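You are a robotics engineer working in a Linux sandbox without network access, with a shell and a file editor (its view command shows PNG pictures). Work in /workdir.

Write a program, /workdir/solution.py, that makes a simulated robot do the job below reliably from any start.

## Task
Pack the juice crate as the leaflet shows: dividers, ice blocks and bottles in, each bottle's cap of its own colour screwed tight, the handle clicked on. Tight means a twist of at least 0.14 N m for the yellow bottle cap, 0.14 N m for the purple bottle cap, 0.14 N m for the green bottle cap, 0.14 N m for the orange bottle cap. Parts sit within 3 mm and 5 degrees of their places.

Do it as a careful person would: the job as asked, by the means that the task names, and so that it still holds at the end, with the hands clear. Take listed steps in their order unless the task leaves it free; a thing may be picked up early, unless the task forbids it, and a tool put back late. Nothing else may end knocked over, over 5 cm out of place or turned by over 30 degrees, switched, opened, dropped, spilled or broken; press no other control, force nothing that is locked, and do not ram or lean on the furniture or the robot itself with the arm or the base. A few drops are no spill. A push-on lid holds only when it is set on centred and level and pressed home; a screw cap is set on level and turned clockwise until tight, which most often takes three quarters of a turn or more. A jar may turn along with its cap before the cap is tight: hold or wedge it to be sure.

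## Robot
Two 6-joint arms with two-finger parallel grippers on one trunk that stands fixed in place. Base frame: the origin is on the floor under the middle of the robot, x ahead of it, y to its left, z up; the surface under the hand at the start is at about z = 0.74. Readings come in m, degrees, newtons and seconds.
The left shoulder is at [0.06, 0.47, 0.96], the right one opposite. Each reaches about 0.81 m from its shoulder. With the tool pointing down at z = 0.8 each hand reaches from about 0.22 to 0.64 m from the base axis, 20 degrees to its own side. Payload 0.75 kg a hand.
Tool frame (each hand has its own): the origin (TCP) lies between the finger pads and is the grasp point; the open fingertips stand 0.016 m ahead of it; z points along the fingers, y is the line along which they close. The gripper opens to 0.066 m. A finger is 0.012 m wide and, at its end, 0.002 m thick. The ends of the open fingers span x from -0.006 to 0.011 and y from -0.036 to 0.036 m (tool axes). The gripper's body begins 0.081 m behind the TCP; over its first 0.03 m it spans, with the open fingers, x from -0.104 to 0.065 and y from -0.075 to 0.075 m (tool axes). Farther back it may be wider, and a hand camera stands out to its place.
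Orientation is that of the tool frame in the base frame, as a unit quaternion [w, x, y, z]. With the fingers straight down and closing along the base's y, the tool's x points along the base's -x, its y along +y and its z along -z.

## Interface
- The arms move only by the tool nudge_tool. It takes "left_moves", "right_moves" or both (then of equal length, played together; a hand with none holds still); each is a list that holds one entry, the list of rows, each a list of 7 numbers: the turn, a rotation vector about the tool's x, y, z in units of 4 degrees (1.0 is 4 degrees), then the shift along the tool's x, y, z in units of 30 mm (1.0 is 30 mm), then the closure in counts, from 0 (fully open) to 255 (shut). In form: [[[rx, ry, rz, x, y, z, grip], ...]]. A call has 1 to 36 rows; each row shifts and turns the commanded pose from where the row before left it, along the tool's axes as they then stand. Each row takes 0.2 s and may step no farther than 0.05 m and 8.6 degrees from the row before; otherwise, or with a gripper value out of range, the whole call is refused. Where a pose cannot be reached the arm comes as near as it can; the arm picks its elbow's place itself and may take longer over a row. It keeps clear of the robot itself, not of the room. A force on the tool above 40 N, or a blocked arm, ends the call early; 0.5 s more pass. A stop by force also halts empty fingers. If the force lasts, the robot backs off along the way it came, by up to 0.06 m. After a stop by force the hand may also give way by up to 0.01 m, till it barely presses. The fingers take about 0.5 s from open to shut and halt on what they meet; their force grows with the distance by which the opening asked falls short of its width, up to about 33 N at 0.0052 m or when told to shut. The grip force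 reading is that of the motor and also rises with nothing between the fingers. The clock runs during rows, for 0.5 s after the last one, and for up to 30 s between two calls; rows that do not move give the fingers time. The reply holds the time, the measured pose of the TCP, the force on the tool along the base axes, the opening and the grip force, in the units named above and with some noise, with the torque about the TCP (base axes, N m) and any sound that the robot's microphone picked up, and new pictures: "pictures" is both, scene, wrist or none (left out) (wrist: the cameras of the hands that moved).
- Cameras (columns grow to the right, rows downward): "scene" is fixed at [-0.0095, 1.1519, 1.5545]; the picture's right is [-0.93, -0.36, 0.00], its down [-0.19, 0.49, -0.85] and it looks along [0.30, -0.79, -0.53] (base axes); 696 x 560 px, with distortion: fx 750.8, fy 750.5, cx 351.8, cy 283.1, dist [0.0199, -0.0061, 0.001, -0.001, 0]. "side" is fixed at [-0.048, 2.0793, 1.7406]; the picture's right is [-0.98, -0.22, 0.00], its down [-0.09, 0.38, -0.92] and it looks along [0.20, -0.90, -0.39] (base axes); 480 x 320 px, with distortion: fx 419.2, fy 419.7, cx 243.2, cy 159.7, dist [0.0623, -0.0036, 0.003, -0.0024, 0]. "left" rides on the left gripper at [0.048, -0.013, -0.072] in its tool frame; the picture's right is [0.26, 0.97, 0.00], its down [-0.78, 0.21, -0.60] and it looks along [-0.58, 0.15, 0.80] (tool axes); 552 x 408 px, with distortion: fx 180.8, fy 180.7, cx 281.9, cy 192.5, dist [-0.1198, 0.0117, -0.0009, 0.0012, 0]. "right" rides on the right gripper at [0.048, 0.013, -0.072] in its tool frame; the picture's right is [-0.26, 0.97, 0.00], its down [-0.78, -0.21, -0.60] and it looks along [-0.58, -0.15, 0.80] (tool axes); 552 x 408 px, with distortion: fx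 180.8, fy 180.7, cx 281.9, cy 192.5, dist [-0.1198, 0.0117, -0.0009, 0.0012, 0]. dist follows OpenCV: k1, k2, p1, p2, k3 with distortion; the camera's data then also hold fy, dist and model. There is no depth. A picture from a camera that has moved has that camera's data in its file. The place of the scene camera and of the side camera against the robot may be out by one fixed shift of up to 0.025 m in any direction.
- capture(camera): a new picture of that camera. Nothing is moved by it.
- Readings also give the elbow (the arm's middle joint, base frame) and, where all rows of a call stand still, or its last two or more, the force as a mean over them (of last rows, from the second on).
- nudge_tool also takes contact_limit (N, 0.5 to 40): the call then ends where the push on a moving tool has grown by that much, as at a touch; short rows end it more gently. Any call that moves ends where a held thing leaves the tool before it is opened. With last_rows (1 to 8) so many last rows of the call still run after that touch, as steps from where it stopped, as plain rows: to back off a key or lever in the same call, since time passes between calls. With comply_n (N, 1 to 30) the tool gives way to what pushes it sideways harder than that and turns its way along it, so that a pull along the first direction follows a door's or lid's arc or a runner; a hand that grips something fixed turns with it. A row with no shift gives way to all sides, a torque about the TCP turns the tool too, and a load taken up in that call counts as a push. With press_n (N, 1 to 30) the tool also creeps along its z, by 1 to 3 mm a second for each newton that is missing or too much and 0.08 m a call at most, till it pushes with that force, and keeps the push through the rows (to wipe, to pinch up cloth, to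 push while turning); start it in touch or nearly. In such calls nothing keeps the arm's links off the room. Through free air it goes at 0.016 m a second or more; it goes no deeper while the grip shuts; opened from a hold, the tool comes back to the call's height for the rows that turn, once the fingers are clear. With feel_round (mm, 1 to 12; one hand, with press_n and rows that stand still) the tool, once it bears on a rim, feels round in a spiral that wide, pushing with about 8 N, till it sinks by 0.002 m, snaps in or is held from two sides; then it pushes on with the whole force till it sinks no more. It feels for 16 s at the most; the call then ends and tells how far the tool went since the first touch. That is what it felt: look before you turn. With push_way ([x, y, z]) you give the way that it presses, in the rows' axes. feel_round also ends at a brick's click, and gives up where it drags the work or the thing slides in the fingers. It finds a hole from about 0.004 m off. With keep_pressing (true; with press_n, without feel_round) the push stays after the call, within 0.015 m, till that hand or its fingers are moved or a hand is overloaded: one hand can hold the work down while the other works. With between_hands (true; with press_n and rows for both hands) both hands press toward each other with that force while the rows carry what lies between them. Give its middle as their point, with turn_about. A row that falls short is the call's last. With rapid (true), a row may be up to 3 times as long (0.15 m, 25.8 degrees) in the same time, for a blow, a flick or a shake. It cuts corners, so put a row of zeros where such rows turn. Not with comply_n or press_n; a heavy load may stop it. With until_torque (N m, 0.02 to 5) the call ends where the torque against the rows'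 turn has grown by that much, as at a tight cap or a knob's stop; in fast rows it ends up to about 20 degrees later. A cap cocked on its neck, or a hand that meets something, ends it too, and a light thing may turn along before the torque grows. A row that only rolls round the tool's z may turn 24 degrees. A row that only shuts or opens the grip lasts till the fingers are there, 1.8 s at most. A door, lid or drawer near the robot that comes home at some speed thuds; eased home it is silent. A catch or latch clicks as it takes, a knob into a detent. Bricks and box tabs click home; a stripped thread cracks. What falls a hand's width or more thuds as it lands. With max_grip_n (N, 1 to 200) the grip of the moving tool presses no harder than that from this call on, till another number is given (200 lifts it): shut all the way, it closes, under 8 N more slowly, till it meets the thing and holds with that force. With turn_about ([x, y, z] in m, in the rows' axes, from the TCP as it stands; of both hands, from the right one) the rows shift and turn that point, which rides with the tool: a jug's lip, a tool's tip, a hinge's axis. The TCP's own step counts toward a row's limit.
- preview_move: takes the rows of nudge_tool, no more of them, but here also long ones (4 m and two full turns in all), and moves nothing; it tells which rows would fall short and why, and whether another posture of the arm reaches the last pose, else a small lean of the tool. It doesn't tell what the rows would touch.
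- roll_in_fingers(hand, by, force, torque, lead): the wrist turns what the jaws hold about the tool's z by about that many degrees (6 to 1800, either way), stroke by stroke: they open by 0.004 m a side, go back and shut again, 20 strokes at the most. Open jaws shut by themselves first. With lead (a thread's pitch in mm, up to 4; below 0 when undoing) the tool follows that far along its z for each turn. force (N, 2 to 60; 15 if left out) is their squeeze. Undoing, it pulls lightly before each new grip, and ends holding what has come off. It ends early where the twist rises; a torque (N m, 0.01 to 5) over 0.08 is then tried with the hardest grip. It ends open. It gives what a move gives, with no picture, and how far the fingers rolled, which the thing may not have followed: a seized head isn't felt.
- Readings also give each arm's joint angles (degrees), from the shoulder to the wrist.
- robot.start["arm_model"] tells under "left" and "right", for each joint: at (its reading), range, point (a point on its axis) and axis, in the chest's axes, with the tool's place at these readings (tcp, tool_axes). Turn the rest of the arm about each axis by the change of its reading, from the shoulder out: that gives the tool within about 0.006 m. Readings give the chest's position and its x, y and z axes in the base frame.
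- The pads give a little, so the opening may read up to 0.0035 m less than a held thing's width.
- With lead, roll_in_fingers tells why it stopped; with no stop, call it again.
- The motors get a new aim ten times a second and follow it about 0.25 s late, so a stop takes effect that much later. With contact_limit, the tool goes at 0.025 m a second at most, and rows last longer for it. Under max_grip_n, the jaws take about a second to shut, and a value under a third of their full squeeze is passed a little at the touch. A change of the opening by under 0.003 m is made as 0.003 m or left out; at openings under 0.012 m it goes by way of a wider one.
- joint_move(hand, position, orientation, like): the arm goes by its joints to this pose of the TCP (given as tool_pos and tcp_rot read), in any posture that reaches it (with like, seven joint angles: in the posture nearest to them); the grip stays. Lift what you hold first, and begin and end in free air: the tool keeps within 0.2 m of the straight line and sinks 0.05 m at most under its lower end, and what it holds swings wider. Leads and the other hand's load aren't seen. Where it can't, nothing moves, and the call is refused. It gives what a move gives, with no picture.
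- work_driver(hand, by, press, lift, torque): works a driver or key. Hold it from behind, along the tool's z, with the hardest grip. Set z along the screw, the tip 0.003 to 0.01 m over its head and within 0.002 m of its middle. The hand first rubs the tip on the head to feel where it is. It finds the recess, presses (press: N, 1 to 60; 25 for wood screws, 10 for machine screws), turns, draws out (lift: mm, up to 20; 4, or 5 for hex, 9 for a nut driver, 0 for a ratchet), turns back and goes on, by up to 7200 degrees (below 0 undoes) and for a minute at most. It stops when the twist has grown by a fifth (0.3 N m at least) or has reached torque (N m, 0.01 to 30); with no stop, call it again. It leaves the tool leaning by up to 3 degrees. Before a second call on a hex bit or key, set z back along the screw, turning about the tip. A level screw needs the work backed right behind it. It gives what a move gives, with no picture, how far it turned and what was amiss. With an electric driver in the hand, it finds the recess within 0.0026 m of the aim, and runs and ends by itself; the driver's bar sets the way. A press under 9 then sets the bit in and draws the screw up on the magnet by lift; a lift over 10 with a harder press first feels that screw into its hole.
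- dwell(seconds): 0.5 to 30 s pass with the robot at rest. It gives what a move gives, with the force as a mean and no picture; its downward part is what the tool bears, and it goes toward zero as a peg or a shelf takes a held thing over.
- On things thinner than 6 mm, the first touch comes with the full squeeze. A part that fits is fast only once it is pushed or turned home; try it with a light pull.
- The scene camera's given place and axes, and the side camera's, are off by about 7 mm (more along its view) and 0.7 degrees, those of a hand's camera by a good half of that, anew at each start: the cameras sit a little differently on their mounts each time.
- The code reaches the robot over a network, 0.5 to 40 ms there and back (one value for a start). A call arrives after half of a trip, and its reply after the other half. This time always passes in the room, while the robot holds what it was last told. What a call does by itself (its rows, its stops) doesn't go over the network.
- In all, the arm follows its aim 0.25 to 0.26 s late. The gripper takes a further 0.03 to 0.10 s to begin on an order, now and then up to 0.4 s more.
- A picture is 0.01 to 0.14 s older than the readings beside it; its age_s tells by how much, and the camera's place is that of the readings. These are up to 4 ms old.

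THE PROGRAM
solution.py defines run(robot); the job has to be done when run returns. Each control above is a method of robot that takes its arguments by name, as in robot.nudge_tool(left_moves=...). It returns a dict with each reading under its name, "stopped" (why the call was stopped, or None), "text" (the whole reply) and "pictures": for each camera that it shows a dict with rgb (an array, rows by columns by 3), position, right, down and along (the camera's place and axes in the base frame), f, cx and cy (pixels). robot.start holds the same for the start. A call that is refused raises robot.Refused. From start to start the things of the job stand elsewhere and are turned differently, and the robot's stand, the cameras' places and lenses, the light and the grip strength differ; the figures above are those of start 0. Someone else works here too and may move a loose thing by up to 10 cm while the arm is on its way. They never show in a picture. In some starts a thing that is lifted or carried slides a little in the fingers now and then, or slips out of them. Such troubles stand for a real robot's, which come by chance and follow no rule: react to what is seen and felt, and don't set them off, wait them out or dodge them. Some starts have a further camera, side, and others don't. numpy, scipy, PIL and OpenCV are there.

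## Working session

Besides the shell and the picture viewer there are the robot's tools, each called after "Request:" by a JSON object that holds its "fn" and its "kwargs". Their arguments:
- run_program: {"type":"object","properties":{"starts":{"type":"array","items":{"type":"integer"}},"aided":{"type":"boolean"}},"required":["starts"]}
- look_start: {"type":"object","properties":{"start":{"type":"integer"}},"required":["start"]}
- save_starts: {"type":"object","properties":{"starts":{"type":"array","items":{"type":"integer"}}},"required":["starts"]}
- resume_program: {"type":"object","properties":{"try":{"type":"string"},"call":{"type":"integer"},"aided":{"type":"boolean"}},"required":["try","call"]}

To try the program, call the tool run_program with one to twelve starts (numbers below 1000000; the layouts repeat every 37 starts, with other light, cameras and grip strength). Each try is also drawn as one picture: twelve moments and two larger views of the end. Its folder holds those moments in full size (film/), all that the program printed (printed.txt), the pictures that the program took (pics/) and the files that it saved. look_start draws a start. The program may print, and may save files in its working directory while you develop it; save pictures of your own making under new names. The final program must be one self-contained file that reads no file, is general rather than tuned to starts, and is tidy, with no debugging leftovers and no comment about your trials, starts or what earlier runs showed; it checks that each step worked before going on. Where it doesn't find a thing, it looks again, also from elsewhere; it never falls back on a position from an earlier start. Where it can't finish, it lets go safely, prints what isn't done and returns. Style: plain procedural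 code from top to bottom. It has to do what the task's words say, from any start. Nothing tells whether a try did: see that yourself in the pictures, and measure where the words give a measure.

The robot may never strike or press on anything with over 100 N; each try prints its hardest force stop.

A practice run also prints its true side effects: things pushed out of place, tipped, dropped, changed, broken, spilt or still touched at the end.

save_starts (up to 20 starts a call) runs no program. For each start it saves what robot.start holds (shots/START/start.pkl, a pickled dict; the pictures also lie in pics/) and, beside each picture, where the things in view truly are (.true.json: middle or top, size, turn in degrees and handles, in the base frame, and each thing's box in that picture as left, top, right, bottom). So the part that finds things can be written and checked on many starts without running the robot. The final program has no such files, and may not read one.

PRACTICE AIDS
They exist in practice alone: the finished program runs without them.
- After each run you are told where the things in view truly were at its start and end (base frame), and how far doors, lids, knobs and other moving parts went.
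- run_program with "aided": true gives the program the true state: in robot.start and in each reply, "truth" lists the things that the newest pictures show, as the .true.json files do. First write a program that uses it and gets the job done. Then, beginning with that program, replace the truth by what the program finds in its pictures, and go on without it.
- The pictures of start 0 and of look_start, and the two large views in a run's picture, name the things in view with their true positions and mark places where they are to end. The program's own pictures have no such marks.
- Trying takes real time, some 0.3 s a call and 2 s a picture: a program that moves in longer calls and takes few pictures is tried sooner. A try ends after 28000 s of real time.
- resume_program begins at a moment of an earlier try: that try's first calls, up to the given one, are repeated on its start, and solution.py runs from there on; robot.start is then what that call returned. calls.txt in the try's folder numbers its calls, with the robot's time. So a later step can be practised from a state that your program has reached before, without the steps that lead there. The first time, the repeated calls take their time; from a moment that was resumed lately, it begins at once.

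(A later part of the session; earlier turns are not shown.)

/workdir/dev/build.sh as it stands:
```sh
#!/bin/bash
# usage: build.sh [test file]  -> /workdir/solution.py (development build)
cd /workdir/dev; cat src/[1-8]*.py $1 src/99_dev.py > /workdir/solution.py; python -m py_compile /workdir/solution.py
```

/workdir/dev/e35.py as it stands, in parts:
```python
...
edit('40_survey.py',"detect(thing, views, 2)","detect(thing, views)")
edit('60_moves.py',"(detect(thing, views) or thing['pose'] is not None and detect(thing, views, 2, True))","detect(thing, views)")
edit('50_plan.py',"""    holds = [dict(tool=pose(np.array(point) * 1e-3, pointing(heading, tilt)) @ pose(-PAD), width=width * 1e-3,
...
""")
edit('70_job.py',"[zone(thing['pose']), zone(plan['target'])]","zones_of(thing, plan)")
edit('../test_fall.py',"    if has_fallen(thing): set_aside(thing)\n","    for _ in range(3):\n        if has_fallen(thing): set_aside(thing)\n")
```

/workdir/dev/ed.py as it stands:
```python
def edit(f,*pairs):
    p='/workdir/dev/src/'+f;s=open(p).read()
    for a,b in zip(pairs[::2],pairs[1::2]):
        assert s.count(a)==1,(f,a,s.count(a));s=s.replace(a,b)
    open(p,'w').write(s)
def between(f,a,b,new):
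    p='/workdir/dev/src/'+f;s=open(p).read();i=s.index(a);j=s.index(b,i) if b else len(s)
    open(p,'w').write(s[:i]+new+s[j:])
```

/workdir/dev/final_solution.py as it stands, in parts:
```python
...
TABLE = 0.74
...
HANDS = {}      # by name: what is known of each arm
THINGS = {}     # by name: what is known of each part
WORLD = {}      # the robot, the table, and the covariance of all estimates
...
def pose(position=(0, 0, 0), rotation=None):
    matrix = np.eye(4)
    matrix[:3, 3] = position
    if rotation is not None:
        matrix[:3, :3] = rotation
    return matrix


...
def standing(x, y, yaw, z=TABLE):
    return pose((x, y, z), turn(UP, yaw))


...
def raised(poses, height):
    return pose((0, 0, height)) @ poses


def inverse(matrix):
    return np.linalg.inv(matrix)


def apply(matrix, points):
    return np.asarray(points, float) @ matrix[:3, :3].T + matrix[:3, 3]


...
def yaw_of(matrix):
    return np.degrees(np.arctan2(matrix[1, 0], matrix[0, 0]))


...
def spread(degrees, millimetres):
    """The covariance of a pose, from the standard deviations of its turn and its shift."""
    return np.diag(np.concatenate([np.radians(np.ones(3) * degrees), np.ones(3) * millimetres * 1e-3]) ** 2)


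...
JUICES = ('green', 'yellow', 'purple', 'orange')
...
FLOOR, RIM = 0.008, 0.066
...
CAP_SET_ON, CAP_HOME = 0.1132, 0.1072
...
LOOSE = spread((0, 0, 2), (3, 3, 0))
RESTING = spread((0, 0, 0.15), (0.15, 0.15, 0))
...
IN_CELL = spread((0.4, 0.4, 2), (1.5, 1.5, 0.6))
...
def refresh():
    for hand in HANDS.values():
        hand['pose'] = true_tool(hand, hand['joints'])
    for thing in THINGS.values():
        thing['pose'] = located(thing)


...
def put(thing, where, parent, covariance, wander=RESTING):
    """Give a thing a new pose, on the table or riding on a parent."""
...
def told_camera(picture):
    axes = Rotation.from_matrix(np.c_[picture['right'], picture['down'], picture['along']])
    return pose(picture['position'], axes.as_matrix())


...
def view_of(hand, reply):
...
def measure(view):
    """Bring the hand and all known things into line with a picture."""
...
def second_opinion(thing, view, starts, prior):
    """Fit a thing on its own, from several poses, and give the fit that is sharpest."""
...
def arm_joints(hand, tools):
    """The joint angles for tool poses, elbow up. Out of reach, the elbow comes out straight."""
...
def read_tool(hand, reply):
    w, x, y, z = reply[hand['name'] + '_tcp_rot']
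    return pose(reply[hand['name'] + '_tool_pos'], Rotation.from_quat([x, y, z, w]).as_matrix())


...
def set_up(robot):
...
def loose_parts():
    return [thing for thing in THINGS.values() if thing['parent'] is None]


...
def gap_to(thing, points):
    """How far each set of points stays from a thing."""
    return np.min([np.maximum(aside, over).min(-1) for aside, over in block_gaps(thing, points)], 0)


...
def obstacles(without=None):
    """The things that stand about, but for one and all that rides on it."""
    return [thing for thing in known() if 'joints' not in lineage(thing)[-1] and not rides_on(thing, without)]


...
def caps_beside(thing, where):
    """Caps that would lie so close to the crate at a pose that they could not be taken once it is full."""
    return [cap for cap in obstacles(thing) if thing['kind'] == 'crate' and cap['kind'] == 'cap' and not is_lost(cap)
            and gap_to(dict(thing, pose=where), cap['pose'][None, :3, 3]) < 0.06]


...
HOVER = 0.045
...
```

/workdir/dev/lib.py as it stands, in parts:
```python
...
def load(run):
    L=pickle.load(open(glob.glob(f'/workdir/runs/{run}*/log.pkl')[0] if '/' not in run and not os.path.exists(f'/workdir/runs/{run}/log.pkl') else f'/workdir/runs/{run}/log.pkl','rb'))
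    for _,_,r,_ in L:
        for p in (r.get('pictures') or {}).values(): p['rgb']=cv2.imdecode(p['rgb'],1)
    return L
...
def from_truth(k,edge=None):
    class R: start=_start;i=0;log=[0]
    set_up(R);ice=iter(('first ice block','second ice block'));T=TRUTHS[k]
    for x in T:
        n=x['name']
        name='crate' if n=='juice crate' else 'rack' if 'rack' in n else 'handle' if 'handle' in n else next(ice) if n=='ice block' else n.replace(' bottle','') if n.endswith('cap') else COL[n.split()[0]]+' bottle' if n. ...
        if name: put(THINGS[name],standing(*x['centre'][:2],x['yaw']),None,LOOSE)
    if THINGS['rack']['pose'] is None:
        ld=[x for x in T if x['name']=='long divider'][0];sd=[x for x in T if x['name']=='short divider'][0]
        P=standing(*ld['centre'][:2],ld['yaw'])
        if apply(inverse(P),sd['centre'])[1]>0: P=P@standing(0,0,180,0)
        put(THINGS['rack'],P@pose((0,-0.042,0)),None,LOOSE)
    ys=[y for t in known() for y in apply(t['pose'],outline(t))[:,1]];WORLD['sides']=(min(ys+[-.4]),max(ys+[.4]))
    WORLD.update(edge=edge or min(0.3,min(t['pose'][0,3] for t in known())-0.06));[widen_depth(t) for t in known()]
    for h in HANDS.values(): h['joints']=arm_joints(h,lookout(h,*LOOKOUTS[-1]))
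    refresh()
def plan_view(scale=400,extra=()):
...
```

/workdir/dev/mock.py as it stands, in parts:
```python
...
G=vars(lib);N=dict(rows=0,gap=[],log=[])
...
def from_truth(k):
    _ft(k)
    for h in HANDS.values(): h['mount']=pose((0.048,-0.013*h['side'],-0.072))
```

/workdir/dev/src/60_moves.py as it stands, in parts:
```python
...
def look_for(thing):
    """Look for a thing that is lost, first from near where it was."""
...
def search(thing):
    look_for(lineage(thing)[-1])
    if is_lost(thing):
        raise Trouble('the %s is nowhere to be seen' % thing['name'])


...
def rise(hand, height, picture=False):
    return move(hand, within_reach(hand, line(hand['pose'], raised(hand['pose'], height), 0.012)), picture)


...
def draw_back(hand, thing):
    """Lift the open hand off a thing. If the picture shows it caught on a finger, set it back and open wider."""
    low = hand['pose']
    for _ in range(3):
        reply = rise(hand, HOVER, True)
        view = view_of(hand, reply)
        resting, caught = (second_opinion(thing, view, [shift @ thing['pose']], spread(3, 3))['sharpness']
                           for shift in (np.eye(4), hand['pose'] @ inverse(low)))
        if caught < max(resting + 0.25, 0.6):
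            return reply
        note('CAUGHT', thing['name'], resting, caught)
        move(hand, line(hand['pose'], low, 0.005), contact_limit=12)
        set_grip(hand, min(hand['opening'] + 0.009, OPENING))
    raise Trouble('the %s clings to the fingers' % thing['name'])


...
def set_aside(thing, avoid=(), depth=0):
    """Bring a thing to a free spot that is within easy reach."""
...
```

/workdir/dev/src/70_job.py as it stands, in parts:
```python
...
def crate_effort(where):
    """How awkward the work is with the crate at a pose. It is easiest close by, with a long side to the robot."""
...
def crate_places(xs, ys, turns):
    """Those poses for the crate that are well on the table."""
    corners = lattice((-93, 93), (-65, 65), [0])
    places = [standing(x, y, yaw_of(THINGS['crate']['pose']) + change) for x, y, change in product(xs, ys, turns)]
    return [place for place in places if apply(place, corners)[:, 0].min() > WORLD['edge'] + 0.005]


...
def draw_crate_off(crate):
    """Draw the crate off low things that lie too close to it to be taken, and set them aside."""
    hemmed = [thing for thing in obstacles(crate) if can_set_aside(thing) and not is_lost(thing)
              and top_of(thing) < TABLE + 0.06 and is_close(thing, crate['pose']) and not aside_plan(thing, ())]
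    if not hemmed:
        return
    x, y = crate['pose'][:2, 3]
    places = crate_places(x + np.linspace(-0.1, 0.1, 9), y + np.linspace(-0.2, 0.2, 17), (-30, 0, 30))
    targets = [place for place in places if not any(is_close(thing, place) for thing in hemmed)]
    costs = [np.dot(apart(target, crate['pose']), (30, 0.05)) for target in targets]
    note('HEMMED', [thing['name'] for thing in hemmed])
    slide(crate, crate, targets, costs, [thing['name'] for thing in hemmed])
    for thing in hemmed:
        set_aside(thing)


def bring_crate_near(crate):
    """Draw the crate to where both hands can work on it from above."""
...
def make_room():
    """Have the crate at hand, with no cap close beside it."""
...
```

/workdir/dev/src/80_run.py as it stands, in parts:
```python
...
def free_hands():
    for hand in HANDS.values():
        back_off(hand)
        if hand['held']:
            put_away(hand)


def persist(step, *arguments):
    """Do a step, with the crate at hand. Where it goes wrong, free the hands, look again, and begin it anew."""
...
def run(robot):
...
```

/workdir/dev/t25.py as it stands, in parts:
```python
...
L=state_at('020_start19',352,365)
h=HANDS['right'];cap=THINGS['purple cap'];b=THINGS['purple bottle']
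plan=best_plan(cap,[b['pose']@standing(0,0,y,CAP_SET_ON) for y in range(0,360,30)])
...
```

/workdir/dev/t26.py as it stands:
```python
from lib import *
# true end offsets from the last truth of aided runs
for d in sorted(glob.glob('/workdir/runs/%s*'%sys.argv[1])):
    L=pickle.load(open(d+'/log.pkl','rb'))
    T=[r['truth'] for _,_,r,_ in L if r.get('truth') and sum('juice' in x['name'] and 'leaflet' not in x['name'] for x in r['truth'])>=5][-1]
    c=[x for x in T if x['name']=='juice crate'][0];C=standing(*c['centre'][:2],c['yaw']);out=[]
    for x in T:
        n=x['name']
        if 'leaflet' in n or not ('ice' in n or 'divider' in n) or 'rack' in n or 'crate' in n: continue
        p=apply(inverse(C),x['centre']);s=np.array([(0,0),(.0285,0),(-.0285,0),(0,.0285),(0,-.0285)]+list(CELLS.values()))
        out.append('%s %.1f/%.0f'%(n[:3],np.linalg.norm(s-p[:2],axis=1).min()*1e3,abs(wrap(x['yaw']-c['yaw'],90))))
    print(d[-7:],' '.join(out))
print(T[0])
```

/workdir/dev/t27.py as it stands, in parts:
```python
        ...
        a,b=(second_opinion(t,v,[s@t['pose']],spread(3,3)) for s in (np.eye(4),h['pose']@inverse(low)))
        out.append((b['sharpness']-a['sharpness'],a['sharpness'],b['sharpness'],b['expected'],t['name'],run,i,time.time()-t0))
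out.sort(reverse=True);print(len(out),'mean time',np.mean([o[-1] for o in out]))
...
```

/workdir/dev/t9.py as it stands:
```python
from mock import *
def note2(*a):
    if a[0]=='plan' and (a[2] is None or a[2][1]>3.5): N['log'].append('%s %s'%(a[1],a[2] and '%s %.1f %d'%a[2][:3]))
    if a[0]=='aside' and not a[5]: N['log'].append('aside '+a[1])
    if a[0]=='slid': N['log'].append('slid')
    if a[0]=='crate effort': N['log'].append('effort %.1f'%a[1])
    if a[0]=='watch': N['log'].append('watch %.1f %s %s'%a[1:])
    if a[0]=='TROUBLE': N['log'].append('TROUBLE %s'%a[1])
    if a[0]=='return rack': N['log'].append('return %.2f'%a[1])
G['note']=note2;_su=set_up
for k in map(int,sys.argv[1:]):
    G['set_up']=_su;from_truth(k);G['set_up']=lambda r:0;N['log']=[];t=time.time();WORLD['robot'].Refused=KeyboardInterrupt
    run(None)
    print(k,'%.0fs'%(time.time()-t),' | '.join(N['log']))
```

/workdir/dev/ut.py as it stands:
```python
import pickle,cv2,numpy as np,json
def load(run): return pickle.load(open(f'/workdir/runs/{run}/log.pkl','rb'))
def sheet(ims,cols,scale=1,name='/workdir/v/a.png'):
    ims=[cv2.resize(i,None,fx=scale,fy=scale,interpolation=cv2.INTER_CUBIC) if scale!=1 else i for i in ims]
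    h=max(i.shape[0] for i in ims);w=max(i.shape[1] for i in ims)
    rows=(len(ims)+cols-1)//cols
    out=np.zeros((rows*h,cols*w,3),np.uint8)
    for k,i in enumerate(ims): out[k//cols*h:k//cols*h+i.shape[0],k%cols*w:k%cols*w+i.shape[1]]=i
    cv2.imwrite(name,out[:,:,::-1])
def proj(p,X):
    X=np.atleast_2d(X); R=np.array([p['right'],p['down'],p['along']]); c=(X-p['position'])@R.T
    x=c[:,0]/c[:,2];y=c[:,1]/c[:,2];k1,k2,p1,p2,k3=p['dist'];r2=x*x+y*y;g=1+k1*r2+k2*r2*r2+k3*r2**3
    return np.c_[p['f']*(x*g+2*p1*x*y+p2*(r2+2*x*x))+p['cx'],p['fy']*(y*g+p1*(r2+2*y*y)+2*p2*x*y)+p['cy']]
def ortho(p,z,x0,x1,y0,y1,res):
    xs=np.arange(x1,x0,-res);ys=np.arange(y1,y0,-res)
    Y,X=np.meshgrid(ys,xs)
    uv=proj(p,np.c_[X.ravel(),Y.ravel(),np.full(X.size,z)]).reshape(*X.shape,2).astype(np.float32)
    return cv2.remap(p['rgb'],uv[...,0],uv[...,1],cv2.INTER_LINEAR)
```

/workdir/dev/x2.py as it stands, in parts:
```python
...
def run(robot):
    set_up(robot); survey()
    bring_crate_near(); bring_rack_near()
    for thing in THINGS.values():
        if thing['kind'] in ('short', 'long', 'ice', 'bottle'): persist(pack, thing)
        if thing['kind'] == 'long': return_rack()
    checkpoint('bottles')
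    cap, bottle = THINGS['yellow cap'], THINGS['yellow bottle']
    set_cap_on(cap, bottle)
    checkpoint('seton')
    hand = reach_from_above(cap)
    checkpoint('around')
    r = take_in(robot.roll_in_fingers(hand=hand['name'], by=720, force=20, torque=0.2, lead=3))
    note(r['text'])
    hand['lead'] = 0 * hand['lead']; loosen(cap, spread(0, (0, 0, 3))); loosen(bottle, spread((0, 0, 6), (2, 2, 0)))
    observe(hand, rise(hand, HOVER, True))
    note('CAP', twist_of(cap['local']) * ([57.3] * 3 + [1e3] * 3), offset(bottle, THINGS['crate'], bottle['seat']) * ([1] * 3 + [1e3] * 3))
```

```bash
cd /workdir/dev; cat > t28.py <<'E'
from lib import *
# the caught bottle of start 31
S=pickle.load(open('/workdir/shots/31/start.pkl','rb'))
class R: start=S;i=0;log=[0]
set_up(R)
C=standing(.308,.009,-105);put(THINGS['crate'],C,None,LOOSE)
for c,(x,y) in dict(yellow=(.294,.07),purple=(.265,-.036),green=(.352,.057),orange=(.32,-.052)).items():
    b=THINGS[c+' bottle'];put(b,standing(x,y,-15,TABLE+FLOOR),THINGS['crate'],IN_CELL);put(THINGS[c+' cap'],b['pose']@pose((0,0,CAP_HOME)),b,RESTING)
for n,(x,y) in {'first ice block':(.281,.016),'second ice block':(.338,.001)}.items(): put(THINGS[n],standing(x,y,-14,TABLE+FLOOR),THINGS['crate'],IN_CELL)
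h=HANDS['right'];told=inverse(read_tool(h,S))@told_camera(S['pictures']['right'])
def at(n):
    j=json.load(open('/workdir/runs/023_start31/pics/%d_right.json'%n));j['rgb']=cv2.imread('/workdir/runs/023_start31/pics/%d_right.png'%n)[...,::-1]
    h['joints']=arm_joints(h,told_camera(j)@inverse(told));refresh();return dict(pictures=dict(right=j))
for n in (538,539,540): h['width']=.057;measure(view_of(h,at(n)));print(n,THINGS['purple cap']['support'])
h['joints']=arm_joints(h,pose((.2715,-.0458,.8707),h['pose'][:3,:3]));r=at(547);h['width']=.0482;v=view_of(h,r);t=THINGS['purple cap']
for dz in (0,.03,.035,.04,.045): print(dz,second_opinion(t,v,[raised(t['pose'],dz)],spread(3,3))['sharpness'])
print(h['pose'][:3,3],t['pose'][:3,3])
E
python t28.py
```

```text
Traceback (most recent call last):
  File "/workdir/dev/t28.py", line 14, in <module>
    for n in (538,539,540): h['width']=.057;measure(view_of(h,at(n)));print(n,THINGS['purple cap']['support'])
                                                    ~~~~~~~^^^^^^^^^
  File "/workdir/dev/src/25_things.py", line 234, in view_of
    view = develop(reply['pictures'][hand['name']], hand['tint'], hand['pose'] @ hand['mount'])
                                                    ~~~~^^^^^^^^
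KeyError: 'tint'
```

```bash
cd /workdir/dev; grep -n "find_mount\|find_tint" src/*.py; sed -i "s/^h=HANDS\['right'\];/h=HANDS['right'];h['tint']=find_tint(S['pictures']['right']);h['mount']=inverse(read_tool(h,S))@told_camera(S['pictures']['right']);find_mount(h,S);/" t28.py; python t28.py
```

```text
src/25_things.py:197:def find_tint(picture):
src/25_things.py:211:def find_mount(hand, reply):
src/40_survey.py:31:    hand['tint'] = np.median([find_tint(reply['pictures'][hand['name']]) for reply in replies], 0)
src/40_survey.py:32:    mounts = sorted((find_mount(hand, reply) for reply in replies), key=lambda found: -found[1])
538 1.0
539 1.0
540 1.0
0 0.0
0.03 0.5937546639380279
0.035 0.36588476787473356
0.04 0.38432096484786415
0.045 0.47855883319645737
[ 0.27 -0.04  0.91] [ 0.27 -0.04  0.86]
```

```bash
cd /workdir/dev; python - <<'E'
from ed import *
edit('60_moves.py','if caught < max(resting + 0.25, 0.6):','if caught < resting + 0.25:')
E
python - <<'E'
import pickle,json,glob
T=pickle.load(open('/workdir/dev/truths.pkl','rb'));print(type(T),len(T),T[0][0])
for k in range(20,32):
    seen={}
    for f in sorted(glob.glob('/workdir/shots/%d/pics/*.true.json'%k)):
        j=json.load(open(f));j=j if isinstance(j,list) else j.get('things',j)
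        for x in j: seen[(x['name'],tuple(x['centre']))]=x
    L=[x for x in seen.values() if 'leaflet' not in x['name']]
    print(k,len(L),end='; ')
    if isinstance(T,dict): T[k]=L
    else: T.append(L)
pickle.dump(T,open('/workdir/dev/truths.pkl','wb'))
E
cat >> mock.py <<'E'
G.update(draw_back=lambda hand,thing: rise(hand,HOVER,True))
E
cat > t29.py <<'E'
from mock import *
# a cap is put right beside the crate, at the start or when it is full
def note2(*a):
    if a[0] in('HEMMED','TROUBLE'): N['log'].append('%s %s'%a[:2])
    if a[0]=='aside' and not a[5]: N['log'].append('aside '+a[1])
    if a[0]=='slide': N['log'].append('slide %.1f %s'%(a[3],a[7]))
    if a[0]=='STEP' and a[1]==N['when']:
        C=THINGS['crate']['pose'];rng=N['rng'];cap=THINGS[rng.choice(list(JUICES))+' cap']
        for _ in range(200):
            p=apply(C,(rng.uniform(-.15,.15),rng.uniform(-.1,.1),0))
            g=gap_to(THINGS['crate'],p[None]+(0,0,.005))
            if .02<g<.03 and p[0]>WORLD['edge']+.03 and min(gap_to(t,p[None]) for t in obstacles(cap))>.0199: break
        if N.get('fix'): cap=THINGS['yellow cap'];p=(.467,-.094)
        put(cap,standing(*p[:2],0),None,LOOSE);N['log'].append('PUT %s %s'%(cap['name'],np.round(apply(inverse(C),cap['pose'][:3,3])[:2]*1e3)))
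G['note']=note2;_su=set_up
for a in sys.argv[1:]:
    k,w,seed=a.split(',');k=int(k);N.update(rng=np.random.default_rng(int(seed)),fix=seed=='0',when=dict(a='put the first short divider in',b='screw the green cap tight')[w])
    G['set_up']=_su;from_truth(k);G['set_up']=lambda r:0;N['log']=[];t=time.time();WORLD['robot'].Refused=KeyboardInterrupt
    run(None)
    print(a,'%.0fs'%(time.time()-t),' | '.join(N['log']))
E
nproc; echo 28,a,0 20,a,1 21,b,2 22,a,3 23,b,4 24,a,5 25,b,6 26,a,7 27,b,8 29,a,9 30,b,10 31,a,11 | xargs -P 4 -n 3 python t29.py 2>&1 | cut -c1-420
```

```text
<class 'dict'> 20 {'name': 'juice crate', 'centre': [0.516, -0.005, 0.78], 'size': [0.23, 0.129, 0.08], 'yaw': -179.0, 'tilt': 0, 'foot_top_z': [0.74, 0.82], 'box': [207, 160, 248, 182]}
20 16; 21 16; 22 15; 23 16; 24 16; 25 16; 26 16; 27 16; 28 16; 29 16; 30 16; 31 16; 2
22,a,3 32s PUT orange cap [ 82. -94.] | slide 9.4 ['orange cap'] | aside orange cap | slide 0.8 [] | slide 6.0 [] | aside green cap
23,b,4 37s slide 13.1 ['purple cap', 'orange cap'] | aside purple cap | slide 6.1 ['orange cap'] | aside orange cap | slide 0.6 [] | PUT purple cap [-39.  94.] | HEMMED ['purple cap'] | slide 4.9 [] | aside yellow cap | slide 1.8 [] | aside purple cap | slide 2.6 [] | aside purple cap | slide 1.6 []
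24,a,5 31s PUT purple cap [-64. -89.] | HEMMED ['purple cap'] | slide 3.3 [] | aside green cap | slide 1.6 [] | TROUBLE there is no way to set the purple cap aside | slide 17.0 []
25,b,6 31s slide 12.7 ['second ice block', 'yellow cap'] | aside second ice block | slide 6.0 ['yellow cap'] | aside yellow cap | slide 0.5 [] | PUT yellow cap [-113.  -63.] | aside yellow cap | GAP 1 crate yellow cap
26,a,7 35s PUT orange cap [119.  55.] | HEMMED ['orange cap'] | slide 9.1 ['orange cap'] | aside second ice block | aside orange cap | slide 10.9 [] | aside yellow cap | slide 2.6 []
27,b,8 35s slide 19.8 ['second ice block', 'green cap', 'yellow cap'] | aside second ice block | slide 11.7 ['green cap', 'yellow cap'] | aside green cap | slide 6.2 ['yellow cap'] | aside yellow cap | slide 0.7 [] | PUT purple cap [122. -47.] | aside purple cap
28,a,0 35s PUT yellow cap [115. -36.] | HEMMED ['yellow cap'] | slide 4.5 [] | aside yellow cap | slide 19.7 ['first ice block', 'yellow cap', 'orange cap'] | aside first ice block | slide 11.4 ['yellow cap', 'orange cap'] | aside yellow cap | slide 5.9 ['orange cap'] | aside orange cap | slide 0.4 []
20,a,1 47s PUT yellow cap [ 11. -34.] | HEMMED ['yellow cap'] | slide 17.2 ['yellow bottle', 'yellow cap'] | aside yellow bottle | slide 6.2 ['yellow cap'] | aside yellow bottle | aside purple cap | slide 6.2 ['yellow cap'] | aside yellow cap | slide 30.4 ['first ice block', 'green cap', 'yellow cap', 'purple cap', 'orange cap'] | aside first ice block | slide 22.2 ['green cap', 'yellow cap', 'purple cap', 'orange ca
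21,b,2 25s slide 6.7 [] | slide 6.7 [] | aside second ice block | aside handle | PUT orange cap [40. 93.] | aside orange cap | GAP 5 crate None
29,a,9 36s PUT yellow cap [124.  42.] | slide 41.8 ['first ice block', 'purple bottle', 'yellow cap', 'purple cap', 'first ice block'] | aside first ice block | slide 17.3 ['purple bottle', 'yellow cap', 'purple cap'] | aside purple bottle | slide 11.8 ['yellow cap', 'purple cap'] | aside yellow cap | slide 6.3 ['purple cap'] | aside purple cap | slide 0.8 [] | aside green bottle
30,b,10 36s slide 13.9 ['yellow bottle'] | aside yellow bottle | slide 2.1 [] | aside green cap | slide 2.1 [] | PUT orange cap [122. -55.] | aside orange cap
Traceback (most recent call last):
  File "/workdir/dev/src/80_run.py", line 80, in run
    persist(*steps[0][1:])
    ~~~~~~~^^^^^^^^^^^^^^^
  File "/workdir/dev/src/80_run.py", line 49, in persist
    raise Trouble(reason)
lib.Trouble: there is no way to move the crate

During handling of the above exception, another exception occurred:

Traceback (most recent call last):
  File "/workdir/dev/t29.py", line 19, in <module>
    run(None)
    ~~~^^^^^^
  File "/workdir/dev/src/80_run.py", line 83, in run
    note('STOP', traceback.format_exc()[-1500:])
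                 ^^^^^^^^^
NameError: name 'traceback' is not defined. Did you mean: 'draw_back'? Or did you forget to import 'traceback'?
```

```bash
cd /workdir/dev; echo "import traceback;G['traceback']=traceback" >> mock.py; python t29.py 31,a,11 | cut -c1-700;  python - <<'E'
from mock import *
from_truth(31);print(WORLD['edge'],WORLD['sides']);cv2.imwrite('/workdir/v/a.png',plan_view(600)[...,::-1])
E
```

```text
Stopped, as there is no way to move the crate. Not done: put the first short divider in, put the second short divider in, put the long divider in, push the rack back, put the first ice block in, put the second ice block in, put the green bottle in, put the yellow bottle in, put the purple bottle in, put the orange bottle in, screw the green cap tight, screw the yellow cap tight, screw the purple cap tight, screw the orange cap tight, set the green bottle straight, set the yellow bottle straight, set the purple bottle straight, set the orange bottle straight, click the handle on.
31,a,11 52s PUT green cap [ 37. -26.] | HEMMED ['green cap'] | slide 16.2 ['green cap'] | aside green cap | TROUBLE there is no way to move the crate | TROUBLE there is no way to move the crate | TROUBLE there is no way to move the crate | TROUBLE there is no way to move the crate | TROUBLE there is no way to move the crate | TROUBLE there is no way to move the crate
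0.164 (np.float64(-0.5180844105118672), np.float64(0.43905823389026655))
```

```bash
cd /workdir/dev; cat > t30.py <<'E'
import sys;sys.argv=['','31,a,11']
exec(open('t29.py').read())
c=THINGS['crate'];print(c['pose'][:2,3],yaw_of(c['pose']),crate_effort(c['pose']))
cv2.imwrite('/workdir/v/a.png',plan_view(600)[...,::-1])
E
python t30.py | tail -1
```

```text
[ 0.55 -0.01] -65.0 inf
```

View /workdir/v/a.png

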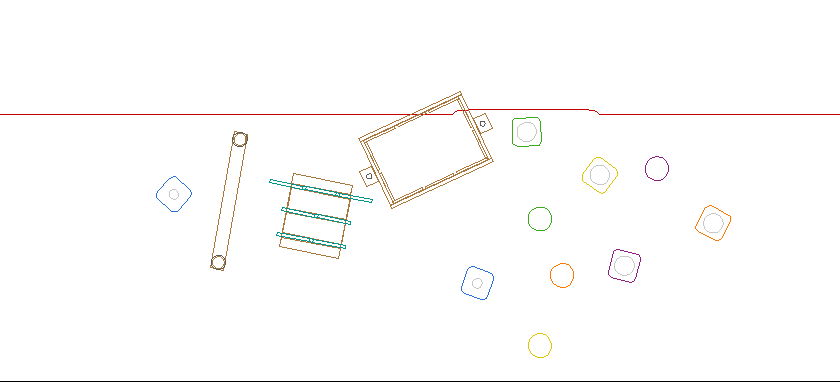

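```bash
cd /workdir/dev; python - <<'E'
from ed import *
edit('70_job.py','''    places = crate_places(x + np.linspace(-0.1, 0.1, 9), y + np.linspace(-0.2, 0.2, 17), (-30, 0, 30))
''','''    places = crate_places(np.arange(0.27, max(x + 0.02, 0.47), 0.025), y + np.linspace(-0.2, 0.2, 17), (-30, 0, 30))
''')
E
sed -i 's/if .02<g<.03 and/if .02<g<.03 and (abs(apply(inverse(C),p))[:2]>(.093,.064)).any() and/' t29.py
echo 28,a,0 20,a,1 31,a,11 24,a,5 1,a,21 2,a,22 3,b,23 4,a,24 5,b,25 6,a,26 7,a,27 8,b,28 9,a,29 10,a,30 11,b,31 12,a,32 13,a,33 14,b,34 15,a,35 16,a,36 | xargs -P 2 -n 10 python t29.py 2>&1 | sed 's/Not done.*//; s/slide [0-9.]* \[[^]]*\]/s/g; s/aside /a:/g' | cut -c1-330
```

```text
7,a,27 15s PUT green cap [122. -40.] | HEMMED ['purple cap'] | s | a:green cap | GAP 7 crate green cap | s | a:purple cap | s | a:first ice block | s | a:second ice block | s | a:orange cap | s
8,b,28 14s s | a:green bottle | s | a:purple cap | s | a:orange cap | s | s | a:second ice block | PUT purple cap [115.  53.] | a:purple cap | GAP 3 crate purple cap
9,a,29 12s PUT orange cap [-144.  -21.] | s | a:first ice block | s | a:purple bottle
10,a,30 12s PUT green cap [115. -69.] | s | a:yellow cap | s
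11,b,31 11s s | a:purple cap | s | PUT purple cap [-130.   35.] | a:purple cap | GAP 6 crate purple cap
12,a,32 12s PUT orange cap [-104.  -92.] | HEMMED ['purple cap', 'orange cap'] | s | a:green cap | s | TROUBLE there is no way to set the purple cap a:| s
13,a,33 14s PUT orange cap [-144.    5.] | s | a:first ice block | s | a:second ice block | s | a:green cap | s | a:purple cap | s | a:orange cap | s | s | s | a:first ice block | s | a:first ice block | a:handle
14,b,34 12s s | a:purple cap | s | a:orange cap | s | a:green cap | s | a:yellow cap | s | PUT green cap [30. 89.] | HEMMED ['green cap'] | s | a:green cap
15,a,35 11s PUT green cap [-12.  87.] | HEMMED ['green cap'] | s | a:orange bottle | a:green cap | s
16,a,36 12s PUT yellow cap [ 34. -92.] | s | a:first ice block | s | a:second ice block | s | a:green cap | s | a:yellow cap | s | a:purple bottle
28,a,0 14s PUT yellow cap [115. -36.] | HEMMED ['yellow cap'] | s | a:yellow cap | s | a:first ice block | s | a:yellow cap | s | a:orange cap | s
20,a,1 13s PUT yellow cap [141.   3.] | s | a:green cap | s | a:orange cap | s
31,a,11 13s PUT green cap [-85. -93.] | s | a:first ice block | s | a:green cap | s
24,a,5 12s PUT purple cap [-64. -89.] | HEMMED ['purple cap'] | s | TROUBLE there is no way to set the purple cap a:| s | a:green cap | s
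1,a,21 13s PUT yellow cap [144. -15.] | s | a:purple cap | s | a:green cap | s | a:orange cap | s
2,a,22 12s PUT orange cap [101. -90.] | s | a:purple bottle | s | a:orange cap | GAP 7 crate orange cap | s | a:yellow cap | s
3,b,23 13s s | a:first ice block | s | a:green bottle | s | a:green cap | s | a:purple cap | s | PUT green cap [105.  88.] | a:green cap
4,a,24 12s PUT yellow cap [-27.  89.] | s | a:green cap | s | a:yellow cap | GAP 5 crate yellow cap | s | a:purple cap | s | a:orange cap | s | s | a:first ice block
5,b,25 12s s | a:first ice block | s | a:yellow cap | s | a:orange cap | s | PUT purple cap [-128.  -40.] | a:purple cap
6,a,26 13s PUT orange cap [-80. -86.] | HEMMED ['orange cap'] | s | a:yellow cap | s | a:purple bottle | a:orange cap | s | a:second ice block | s | s | a:handle | a:yellow cap
```

```bash
cd /workdir/dev; python - <<'E'
from ed import *
between('70_job.py','def make_room():','def bring_rack_near','')
between('80_run.py','def persist(','            return step(*arguments)','''def persist(step, *arguments):
    """Do a step, with the crate at hand and no cap close beside it. Where it goes wrong, free the hands, look again,
    and begin it anew."""
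    crate, reason, WORLD['failures'] = THINGS['crate'], None, []
    for attempt in range(6):
        try:
            if attempt:
                free_hands()
            for thing in loose_parts():
                look_for(thing)
            search(crate)
            if attempt:
                draw_crate_off(crate)
            bring_crate_near(crate)
            for cap in caps_beside(crate, crate['pose']):
                set_aside(cap)
''')
E
echo 28,a,0 24,a,5 7,a,27 12,a,32 14,b,34 15,a,35 6,a,26 23,b,4 26,a,7 17,a,41 18,b,42 19,a,43 27,a,44 30,a,45 | xargs -P 2 -n 7 python t29.py 2>&1 | sed 's/Not done.*//; s/slide [0-9.]* \[[^]]*\]/s/g; s/aside /a:/g; s/there is no way to//g' | cut -c1-300; seq 0 31 | xargs -P 2 -n 16 python t9.py 2>&1 | grep -E "Stopped|TROUBLE|LIMIT|Error" | sed 's/watch [^|]*|//g' | cut -c1-300
```

```text
28,a,0 14s PUT yellow cap [115. -36.] | s | a:first ice block | s | TROUBLE  set the yellow cap a:| HEMMED ['yellow cap'] | s | a:yellow cap | s | a:second ice block | GAP 6 crate second ice block | s | a:yellow cap | s | a:orange cap | s
24,a,5 11s PUT purple cap [-64. -89.] | s | a:green cap | s
7,a,27 12s PUT green cap [122. -40.] | s | a:first ice block | s | a:second ice block | s | a:green cap | GAP 7 crate green cap | s | a:orange cap | s
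12,a,32 11s PUT orange cap [-104.  -92.] | s
14,b,34 13s s | a:purple cap | s | a:orange cap | s | a:green cap | s | a:yellow cap | s | PUT green cap [30. 89.] | TROUBLE  set the green cap a:| HEMMED ['green cap'] | s | a:green cap
15,a,35 11s PUT green cap [-12.  87.] | s
6,a,26 12s PUT orange cap [-80. -86.] | s | a:second ice block | s | s | a:second ice block | a:handle
23,b,4 12s s | a:purple cap | s | a:orange cap | s | PUT purple cap [-39.  94.] | TROUBLE  set the purple cap a:| HEMMED ['purple cap'] | s | a:purple cap | s
26,a,7 10s PUT orange cap [119.  55.] | s
17,a,41 12s PUT purple cap [-98.  85.] | s | a:yellow cap | s | a:purple cap | GAP 3 crate purple cap | s
18,b,42 13s s | a:first ice block | s | a:orange bottle | s | PUT green cap [-44.  94.] | TROUBLE  set the green cap a:| HEMMED ['green cap'] | s | a:green cap | s
19,a,43 12s PUT purple cap [-15.  91.] | s | a:second ice block | s | a:green cap | s
27,a,44 13s PUT purple cap [35. 91.] | s | a:second ice block | s | a:green cap | s | a:yellow cap | s | a:purple cap | GAP 7 crate purple cap | s
30,a,45 12s PUT orange cap [ 9. 93.] | s | a:yellow bottle | s | a:green cap | s
```

```bash
cd /workdir/dev; ./build.sh; cat sm.sh
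```

```text
#!/bin/bash
# summary of a batch: sm.sh 015
for d in /workdir/runs/$1*; do echo "== $(basename $d) $(grep -c lowered $d/notes.txt) lowerings"; grep -E "SLID|TROUBLE|gone|was \[|SLIPPED|rechecked|watch|HANDLE|return rack${2:+|$2}" $d/notes.txt | cut -c1-130 | head -${3:-30}; done
```

Request:
{"fn": "run_program", "kwargs": {"starts": [28,31,65,68], "aided": true}}

```text
start 28: the program ran to its end; ended at 1351 s after 538 calls; force stops 0; side effects: none; picture: runs/028_start28/film.png
truly, at the start (base frame, m): juice crate middle [0.509, 0.019, 0.78], turned -93.0 degrees; short divider middle [0.545, 0.292, 0.775], turned -75.0 degrees; short divider middle [0.586, 0.303, 0.775], turned -75.0 degrees; long divider middle [0.626, 0.313, 0.775], turned -75.0 degrees; ice block middle [0.307, 0.076, 0.792], turned -5.0 degrees; ice block middle [0.466, 0.223, 0.792], turned -108.0 degrees; lemon juice bottle middle [0.413, -0.34, 0.8], turned 58.0 degrees; beetroot juice bottle middle [0.627, -0.031, 0.8], turned -101.0 degrees; apple juice bottle middle [0.504, -0.394, 0.8], turned -149.0 degrees; carrot juice bottle middle [0.351, -0.206, 0.8], turned -7.0 degrees; yellow bottle cap middle [0.39, -0.11, 0.748], turned -35.0 degrees; purple bottle cap middle [0.485, -0.186, 0.748], turned 77.0 degrees; green bottle cap middle [0.341, 0.275, 0.748], turned 172.0 degrees; orange bottle cap middle [0.371, 0.151, 0.748], turned -152.0 degrees; carrying handle middle [0.445, 0.462, 0.804], turned 36.0 degrees; divider rack middle [0.586, 0.303, 0.751], turned -75.0 degrees
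truly, at the end (base frame, m): juice crate middle [0.337, 0.007, 0.78], turned -95.0 degrees; short divider middle [0.34, 0.035, 0.777], turned -5.0 degrees; short divider middle [0.334, -0.021, 0.777], turned -5.0 degrees; long divider middle [0.336, 0.007, 0.777], turned -95.0 degrees; ice block middle [0.366, 0.003, 0.8], turned -6.0 degrees; ice block middle [0.309, 0.009, 0.8], turned 175.0 degrees; lemon juice bottle middle [0.313, 0.065, 0.808], turned 174.0 degrees; beetroot juice bottle middle [0.303, -0.049, 0.808], turned -8.0 degrees; apple juice bottle middle [0.37, 0.061, 0.808], turned 174.0 degrees; carrot juice bottle middle [0.36, -0.052, 0.808], turned -6.0 degrees; yellow bottle cap middle [0.313, 0.065, 0.863], turned 84.0 degrees; purple bottle cap middle [0.303, -0.049, 0.863], turned 173.0 degrees; green bottle cap middle [0.37, 0.061, 0.863], turned 157.0 degrees; orange bottle cap middle [0.36, -0.052, 0.863], turned -92.0 degrees; carrying handle middle [0.337, 0.007, 0.87], turned -95.0 degrees; divider rack middle [0.584, 0.303, 0.751], turned -75.0 degrees
calls 540 wall 1122

start 31: the program ran to its end; ended at 1444 s after 591 calls; force stops 0; side effects: none; picture: runs/028_start31/film.png
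truly, at the start (base frame, m): juice crate middle [0.45, -0.06, 0.78], turned -95.0 degrees; short divider middle [0.399, 0.181, 0.775], turned -101.0 degrees; short divider middle [0.44, 0.173, 0.775], turned -101.0 degrees; long divider middle [0.481, 0.165, 0.775], turned -101.0 degrees; ice block middle [0.328, -0.096, 0.792], turned -20.0 degrees; ice block middle [0.476, 0.41, 0.792], turned 138.0 degrees; lemon juice bottle middle [0.508, -0.3, 0.8], turned -36.0 degrees; beetroot juice bottle middle [0.357, -0.341, 0.8], turned -105.0 degrees; apple juice bottle middle [0.58, -0.178, 0.8], turned 2.0 degrees; carrot juice bottle middle [0.428, -0.489, 0.8], turned -118.0 degrees; yellow bottle cap middle [0.224, -0.2, 0.748], turned 27.0 degrees; purple bottle cap middle [0.519, -0.395, 0.748], turned 130.0 degrees; green bottle cap middle [0.297, -0.005, 0.748], turned -76.0 degrees; orange bottle cap middle [0.341, -0.237, 0.748], turned 127.0 degrees; carrying handle middle [0.465, 0.318, 0.804], turned -10.0 degrees; divider rack middle [0.44, 0.173, 0.751], turned -101.0 degrees
truly, at the end (base frame, m): juice crate middle [0.312, 0.008, 0.78], turned -103.0 degrees; short divider middle [0.318, 0.036, 0.777], turned -13.0 degrees; short divider middle [0.305, -0.019, 0.777], turned -13.0 degrees; long divider middle [0.311, 0.009, 0.777], turned -103.0 degrees; ice block middle [0.284, 0.014, 0.8], turned 78.0 degrees; ice block middle [0.339, 0.001, 0.8], turned 166.0 degrees; lemon juice bottle middle [0.297, 0.069, 0.808], turned -14.0 degrees; beetroot juice bottle middle [0.271, -0.04, 0.808], turned 168.0 degrees; apple juice bottle middle [0.354, 0.058, 0.808], turned -13.0 degrees; carrot juice bottle middle [0.326, -0.053, 0.808], turned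 166.0 degrees; yellow bottle cap middle [0.297, 0.069, 0.863], turned -103.0 degrees; purple bottle cap middle [0.271, -0.04, 0.863], turned -178.0 degrees; green bottle cap middle [0.354, 0.058, 0.863], turned -112.0 degrees; orange bottle cap middle [0.326, -0.053, 0.863], turned -90.0 degrees; carrying handle middle [0.312, 0.008, 0.87], turned -103.0 degrees; divider rack middle [0.438, 0.174, 0.751], turned -101.0 degrees
calls 593 wall 1232

start 65: the program ran to its end; ended at 1335 s after 521 calls; force stops 0; side effects: none; picture: runs/028_start65/film.png
truly, at the start (base frame, m): juice crate middle [0.509, 0.019, 0.78], turned -93.0 degrees; short divider middle [0.545, 0.292, 0.775], turned -75.0 degrees; short divider middle [0.586, 0.303, 0.775], turned -75.0 degrees; long divider middle [0.626, 0.313, 0.775], turned -75.0 degrees; ice block middle [0.307, 0.076, 0.792], turned -5.0 degrees; ice block middle [0.466, 0.223, 0.792], turned -108.0 degrees; lemon juice bottle middle [0.413, -0.34, 0.8], turned 58.0 degrees; beetroot juice bottle middle [0.627, -0.031, 0.8], turned -101.0 degrees; apple juice bottle middle [0.504, -0.394, 0.8], turned -149.0 degrees; carrot juice bottle middle [0.351, -0.206, 0.8], turned -7.0 degrees; yellow bottle cap middle [0.39, -0.11, 0.748], turned -35.0 degrees; purple bottle cap middle [0.485, -0.186, 0.748], turned 77.0 degrees; green bottle cap middle [0.341, 0.275, 0.748], turned 172.0 degrees; orange bottle cap middle [0.371, 0.151, 0.748], turned -152.0 degrees; carrying handle middle [0.445, 0.462, 0.804], turned 36.0 degrees
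truly, at the end (base frame, m): juice crate middle [0.343, 0.008, 0.78], turned -107.0 degrees; short divider middle [0.351, 0.035, 0.777], turned -17.0 degrees; short divider middle [0.335, -0.018, 0.777], turned -17.0 degrees; long divider middle [0.342, 0.009, 0.777], turned -107.0 degrees; ice block middle [0.37, 0.001, 0.8], turned -17.0 degrees; ice block middle [0.316, 0.015, 0.8], turned 164.0 degrees; lemon juice bottle middle [0.332, 0.071, 0.808], turned 163.0 degrees; beetroot juice bottle middle [0.299, -0.039, 0.808], turned -19.0 degrees; apple juice bottle middle [0.388, 0.055, 0.808], turned 163.0 degrees; carrot juice bottle middle [0.353, -0.054, 0.808], turned -18.0 degrees; yellow bottle cap middle [0.332, 0.071, 0.863], turned -108.0 degrees; purple bottle cap middle [0.299, -0.039, 0.863], turned 92.0 degrees; green bottle cap middle [0.388, 0.055, 0.863], turned -168.0 degrees; orange bottle cap middle [0.353, -0.054, 0.863], turned -105.0 degrees; carrying handle middle [0.343, 0.008, 0.87], turned -107.0 degrees; divider rack middle [0.586, 0.303, 0.751], turned -76.0 degrees
calls 523 wall 1115

start 68: the program ran to its end; ended at 1438 s after 608 calls; force stops 0; side effects: none; picture: runs/028_start68/film.png
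truly, at the start (base frame, m): juice crate middle [0.45, -0.059, 0.78], turned -95.0 degrees; short divider middle [0.399, 0.181, 0.775], turned -101.0 degrees; short divider middle [0.44, 0.173, 0.775], turned -101.0 degrees; long divider middle [0.481, 0.165, 0.775], turned -101.0 degrees; ice block middle [0.328, -0.096, 0.792], turned -20.0 degrees; ice block middle [0.476, 0.41, 0.792], turned 138.0 degrees; lemon juice bottle middle [0.508, -0.3, 0.8], turned -35.0 degrees; beetroot juice bottle middle [0.357, -0.341, 0.8], turned -105.0 degrees; apple juice bottle middle [0.58, -0.178, 0.8], turned 2.0 degrees; carrot juice bottle middle [0.428, -0.489, 0.8], turned -118.0 degrees; yellow bottle cap middle [0.224, -0.2, 0.748], turned 27.0 degrees; purple bottle cap middle [0.519, -0.395, 0.748], turned 130.0 degrees; green bottle cap middle [0.297, -0.004, 0.748], turned -76.0 degrees; orange bottle cap middle [0.341, -0.237, 0.748], turned 127.0 degrees; carrying handle middle [0.465, 0.318, 0.804], turned -10.0 degrees; divider rack middle [0.44, 0.173, 0.751], turned -101.0 degrees
truly, at the end (base frame, m): juice crate middle [0.311, 0.006, 0.78], turned -100.0 degrees; short divider middle [0.316, 0.033, 0.777], turned -10.0 degrees; short divider middle [0.306, -0.021, 0.777], turned -10.0 degrees; long divider middle [0.31, 0.006, 0.777], turned -100.0 degrees; ice block middle [0.283, 0.013, 0.8], turned 79.0 degrees; ice block middle [0.339, 0.0, 0.8], turned 169.0 degrees; lemon juice bottle middle [0.293, 0.067, 0.808], turned -11.0 degrees; beetroot juice bottle middle [0.273, -0.044, 0.808], turned 170.0 degrees; apple juice bottle middle [0.349, 0.058, 0.808], turned -11.0 degrees; carrot juice bottle middle [0.329, -0.055, 0.808], turned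 168.0 degrees; yellow bottle cap middle [0.293, 0.067, 0.863], turned -98.0 degrees; purple bottle cap middle [0.273, -0.044, 0.863], turned -176.0 degrees; green bottle cap middle [0.349, 0.058, 0.863], turned -81.0 degrees; orange bottle cap middle [0.329, -0.055, 0.863], turned -110.0 degrees; carrying handle middle [0.311, 0.006, 0.87], turned -100.0 degrees; divider rack middle [0.438, 0.174, 0.751], turned -101.0 degrees
calls 610 wall 1236
```

```bash
cd /workdir/dev; ./sm.sh 028 "CAUGHT|HEMMED" 14 | grep -v "watch\|HANDLE True"; python t26.py 028 | cut -c1-200; grep -h "square" ../runs/028_start31/notes.txt | tail -12 | cut -c1-100
```

```text
== 028_start28 23 lowerings
98 237s SLID long divider 0.488 0.76 [-0.0 1.4 0.0 -0.8 -0.0 -1.5]
112 266s SLID first ice block 0.196 0.726 [0.3 -0.0 -0.0 -0.0 0.5 -5.5]
131 307s SLID second ice block 0.185 0.566 [0.0 -0.7 0.0 0.9 -0.1 -5.3]
181 411s turn rechecked purple bottle 3.25
== 028_start31 27 lowerings
158 354s SLIPPED yellow bottle [516.5 -304.4 893.6]
158 354s TROUBLE the yellow bottle has slipped out
162 363s found yellow bottle [514.7 -304.0 740.0] None 0.898 0 was [517.2 -304.0]
181 406s SLIPPED purple bottle [367.6 -340.1 897.5]
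181 406s TROUBLE the purple bottle has slipped out
184 410s found purple bottle [365.9 -342.9 740.0] None 0.867 0 was [367.5 -342.6]
247 498s TROUBLE the purple bottle does not go in
249 508s SLID purple bottle 0.277 0.525 [-0.5 0.1 -0.0 0.1 0.1 -5.9]
292 600s SLID green cap 0.758 0.832 [-3.0 -0.8 -0.0 0.1 -0.4 -0.4]
293 604s SLID green cap 0.603 0.693 [-2.2 -0.6 -0.0 0.1 -0.4 -0.4]
418 960s SLID purple cap 0.505 0.613 [2.3 -0.6 0.0 0.1 0.3 -0.4]
559 1379s SLIPPED handle [457.3 176.9 919.1]
559 1379s TROUBLE the handle has slipped out
== 028_start65 24 lowerings
186 416s turn rechecked purple bottle 7.12
== 028_start68 31 lowerings
76 185s SLID second short divider 0.606 0.687 [-0.0 1.4 0.0 -1.4 -0.0 -1.2]
254 500s TROUBLE the purple bottle does not go in
312 628s SLID green cap 0.552 0.623 [-3.3 1.9 -0.0 -0.3 -0.5 -0.6]
497 1144s gone [('orange cap', '0.00 0.00 30')]
497 1144s found orange cap [308.6 -253.4 740.0] None 0.884 0 was [347.5 -236.1]
497 1144s TROUBLE the orange cap is not where it was
499 1149s gone [('orange cap', '0.09 0.29 30')]
499 1149s found orange cap [291.0 -260.6 740.0] None 0.989 0 was [308.8 -253.4]
start28 sho 0.6/0 sho 0.6/0 lon 1.0/0 ice 1.6/1 ice 0.6/0 lem 1.4/1 bee 1.8/3 app 0.5/1 car 0.5/1
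start31 sho 0.5/0 sho 1.0/0 lon 1.4/0 ice 0.5/1 ice 1.0/1 lem 1.0/1 bee 1.2/1 app 1.7/0 car 1.3/1
start65 sho 0.4/0 sho 1.3/0 lon 1.4/0 ice 1.4/0 ice 1.4/1 lem 0.4/0 bee 0.8/2 app 1.4/0 car 1.0/1
start68 sho 1.1/0 sho 1.1/0 lon 1.0/0 ice 2.1/1 ice 1.1/1 lem 0.2/1 bee 1.2/0 app 0.8/1 car 0.2/2
{'name': 'juice crate', 'centre': [0.311, 0.006, 0.78], 'size': [0.23, 0.129, 0.08], 'yaw': -100.0, 'tilt': 0, 'foot_top_z': [0.74, 0.82]}
405 932s square yellow bottle [-0.02 0.11 -0.35 0.82 -0.35 0.06] 0.924
454 1098s square purple bottle [0.0 0.3 -0.2 -1.9 2.3 -0.2] 0.269
463 1110s square purple bottle [-0.1 -0.2 -1.7 0.4 0.8 0.4] 0.623
507 1284s square orange bottle [-0.5 0.1 -5.7 -0.3 -0.5 -0.0] 0.579
516 1297s square orange bottle [0.03 -0.10 -0.25 -0.52 -0.58 0.03] 0.627
518 1307s square green bottle [-0.1 -0.1 -0.2 1.4 1.8 -0.0] 0.937
529 1322s square green bottle [-0.2 0.1 0.7 1.4 1.2 -0.1] 0.959
538 1334s square green bottle [-0.1 0.1 0.2 1.3 0.9 -0.2] 0.885
539 1336s square yellow bottle [-0.07 0.25 -0.53 0.49 -0.24 0.30] 0.803
541 1346s square purple bottle [-0.3 -0.2 -0.6 -1.9 -2.4 0.5] 0.768
550 1359s square purple bottle [-0.06 -0.15 -0.16 -0.50 -0.12 -0.04] 0.849
551 1361s square orange bottle [0.05 -0.04 -0.01 -0.69 -0.89 0.18] 0.579
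```

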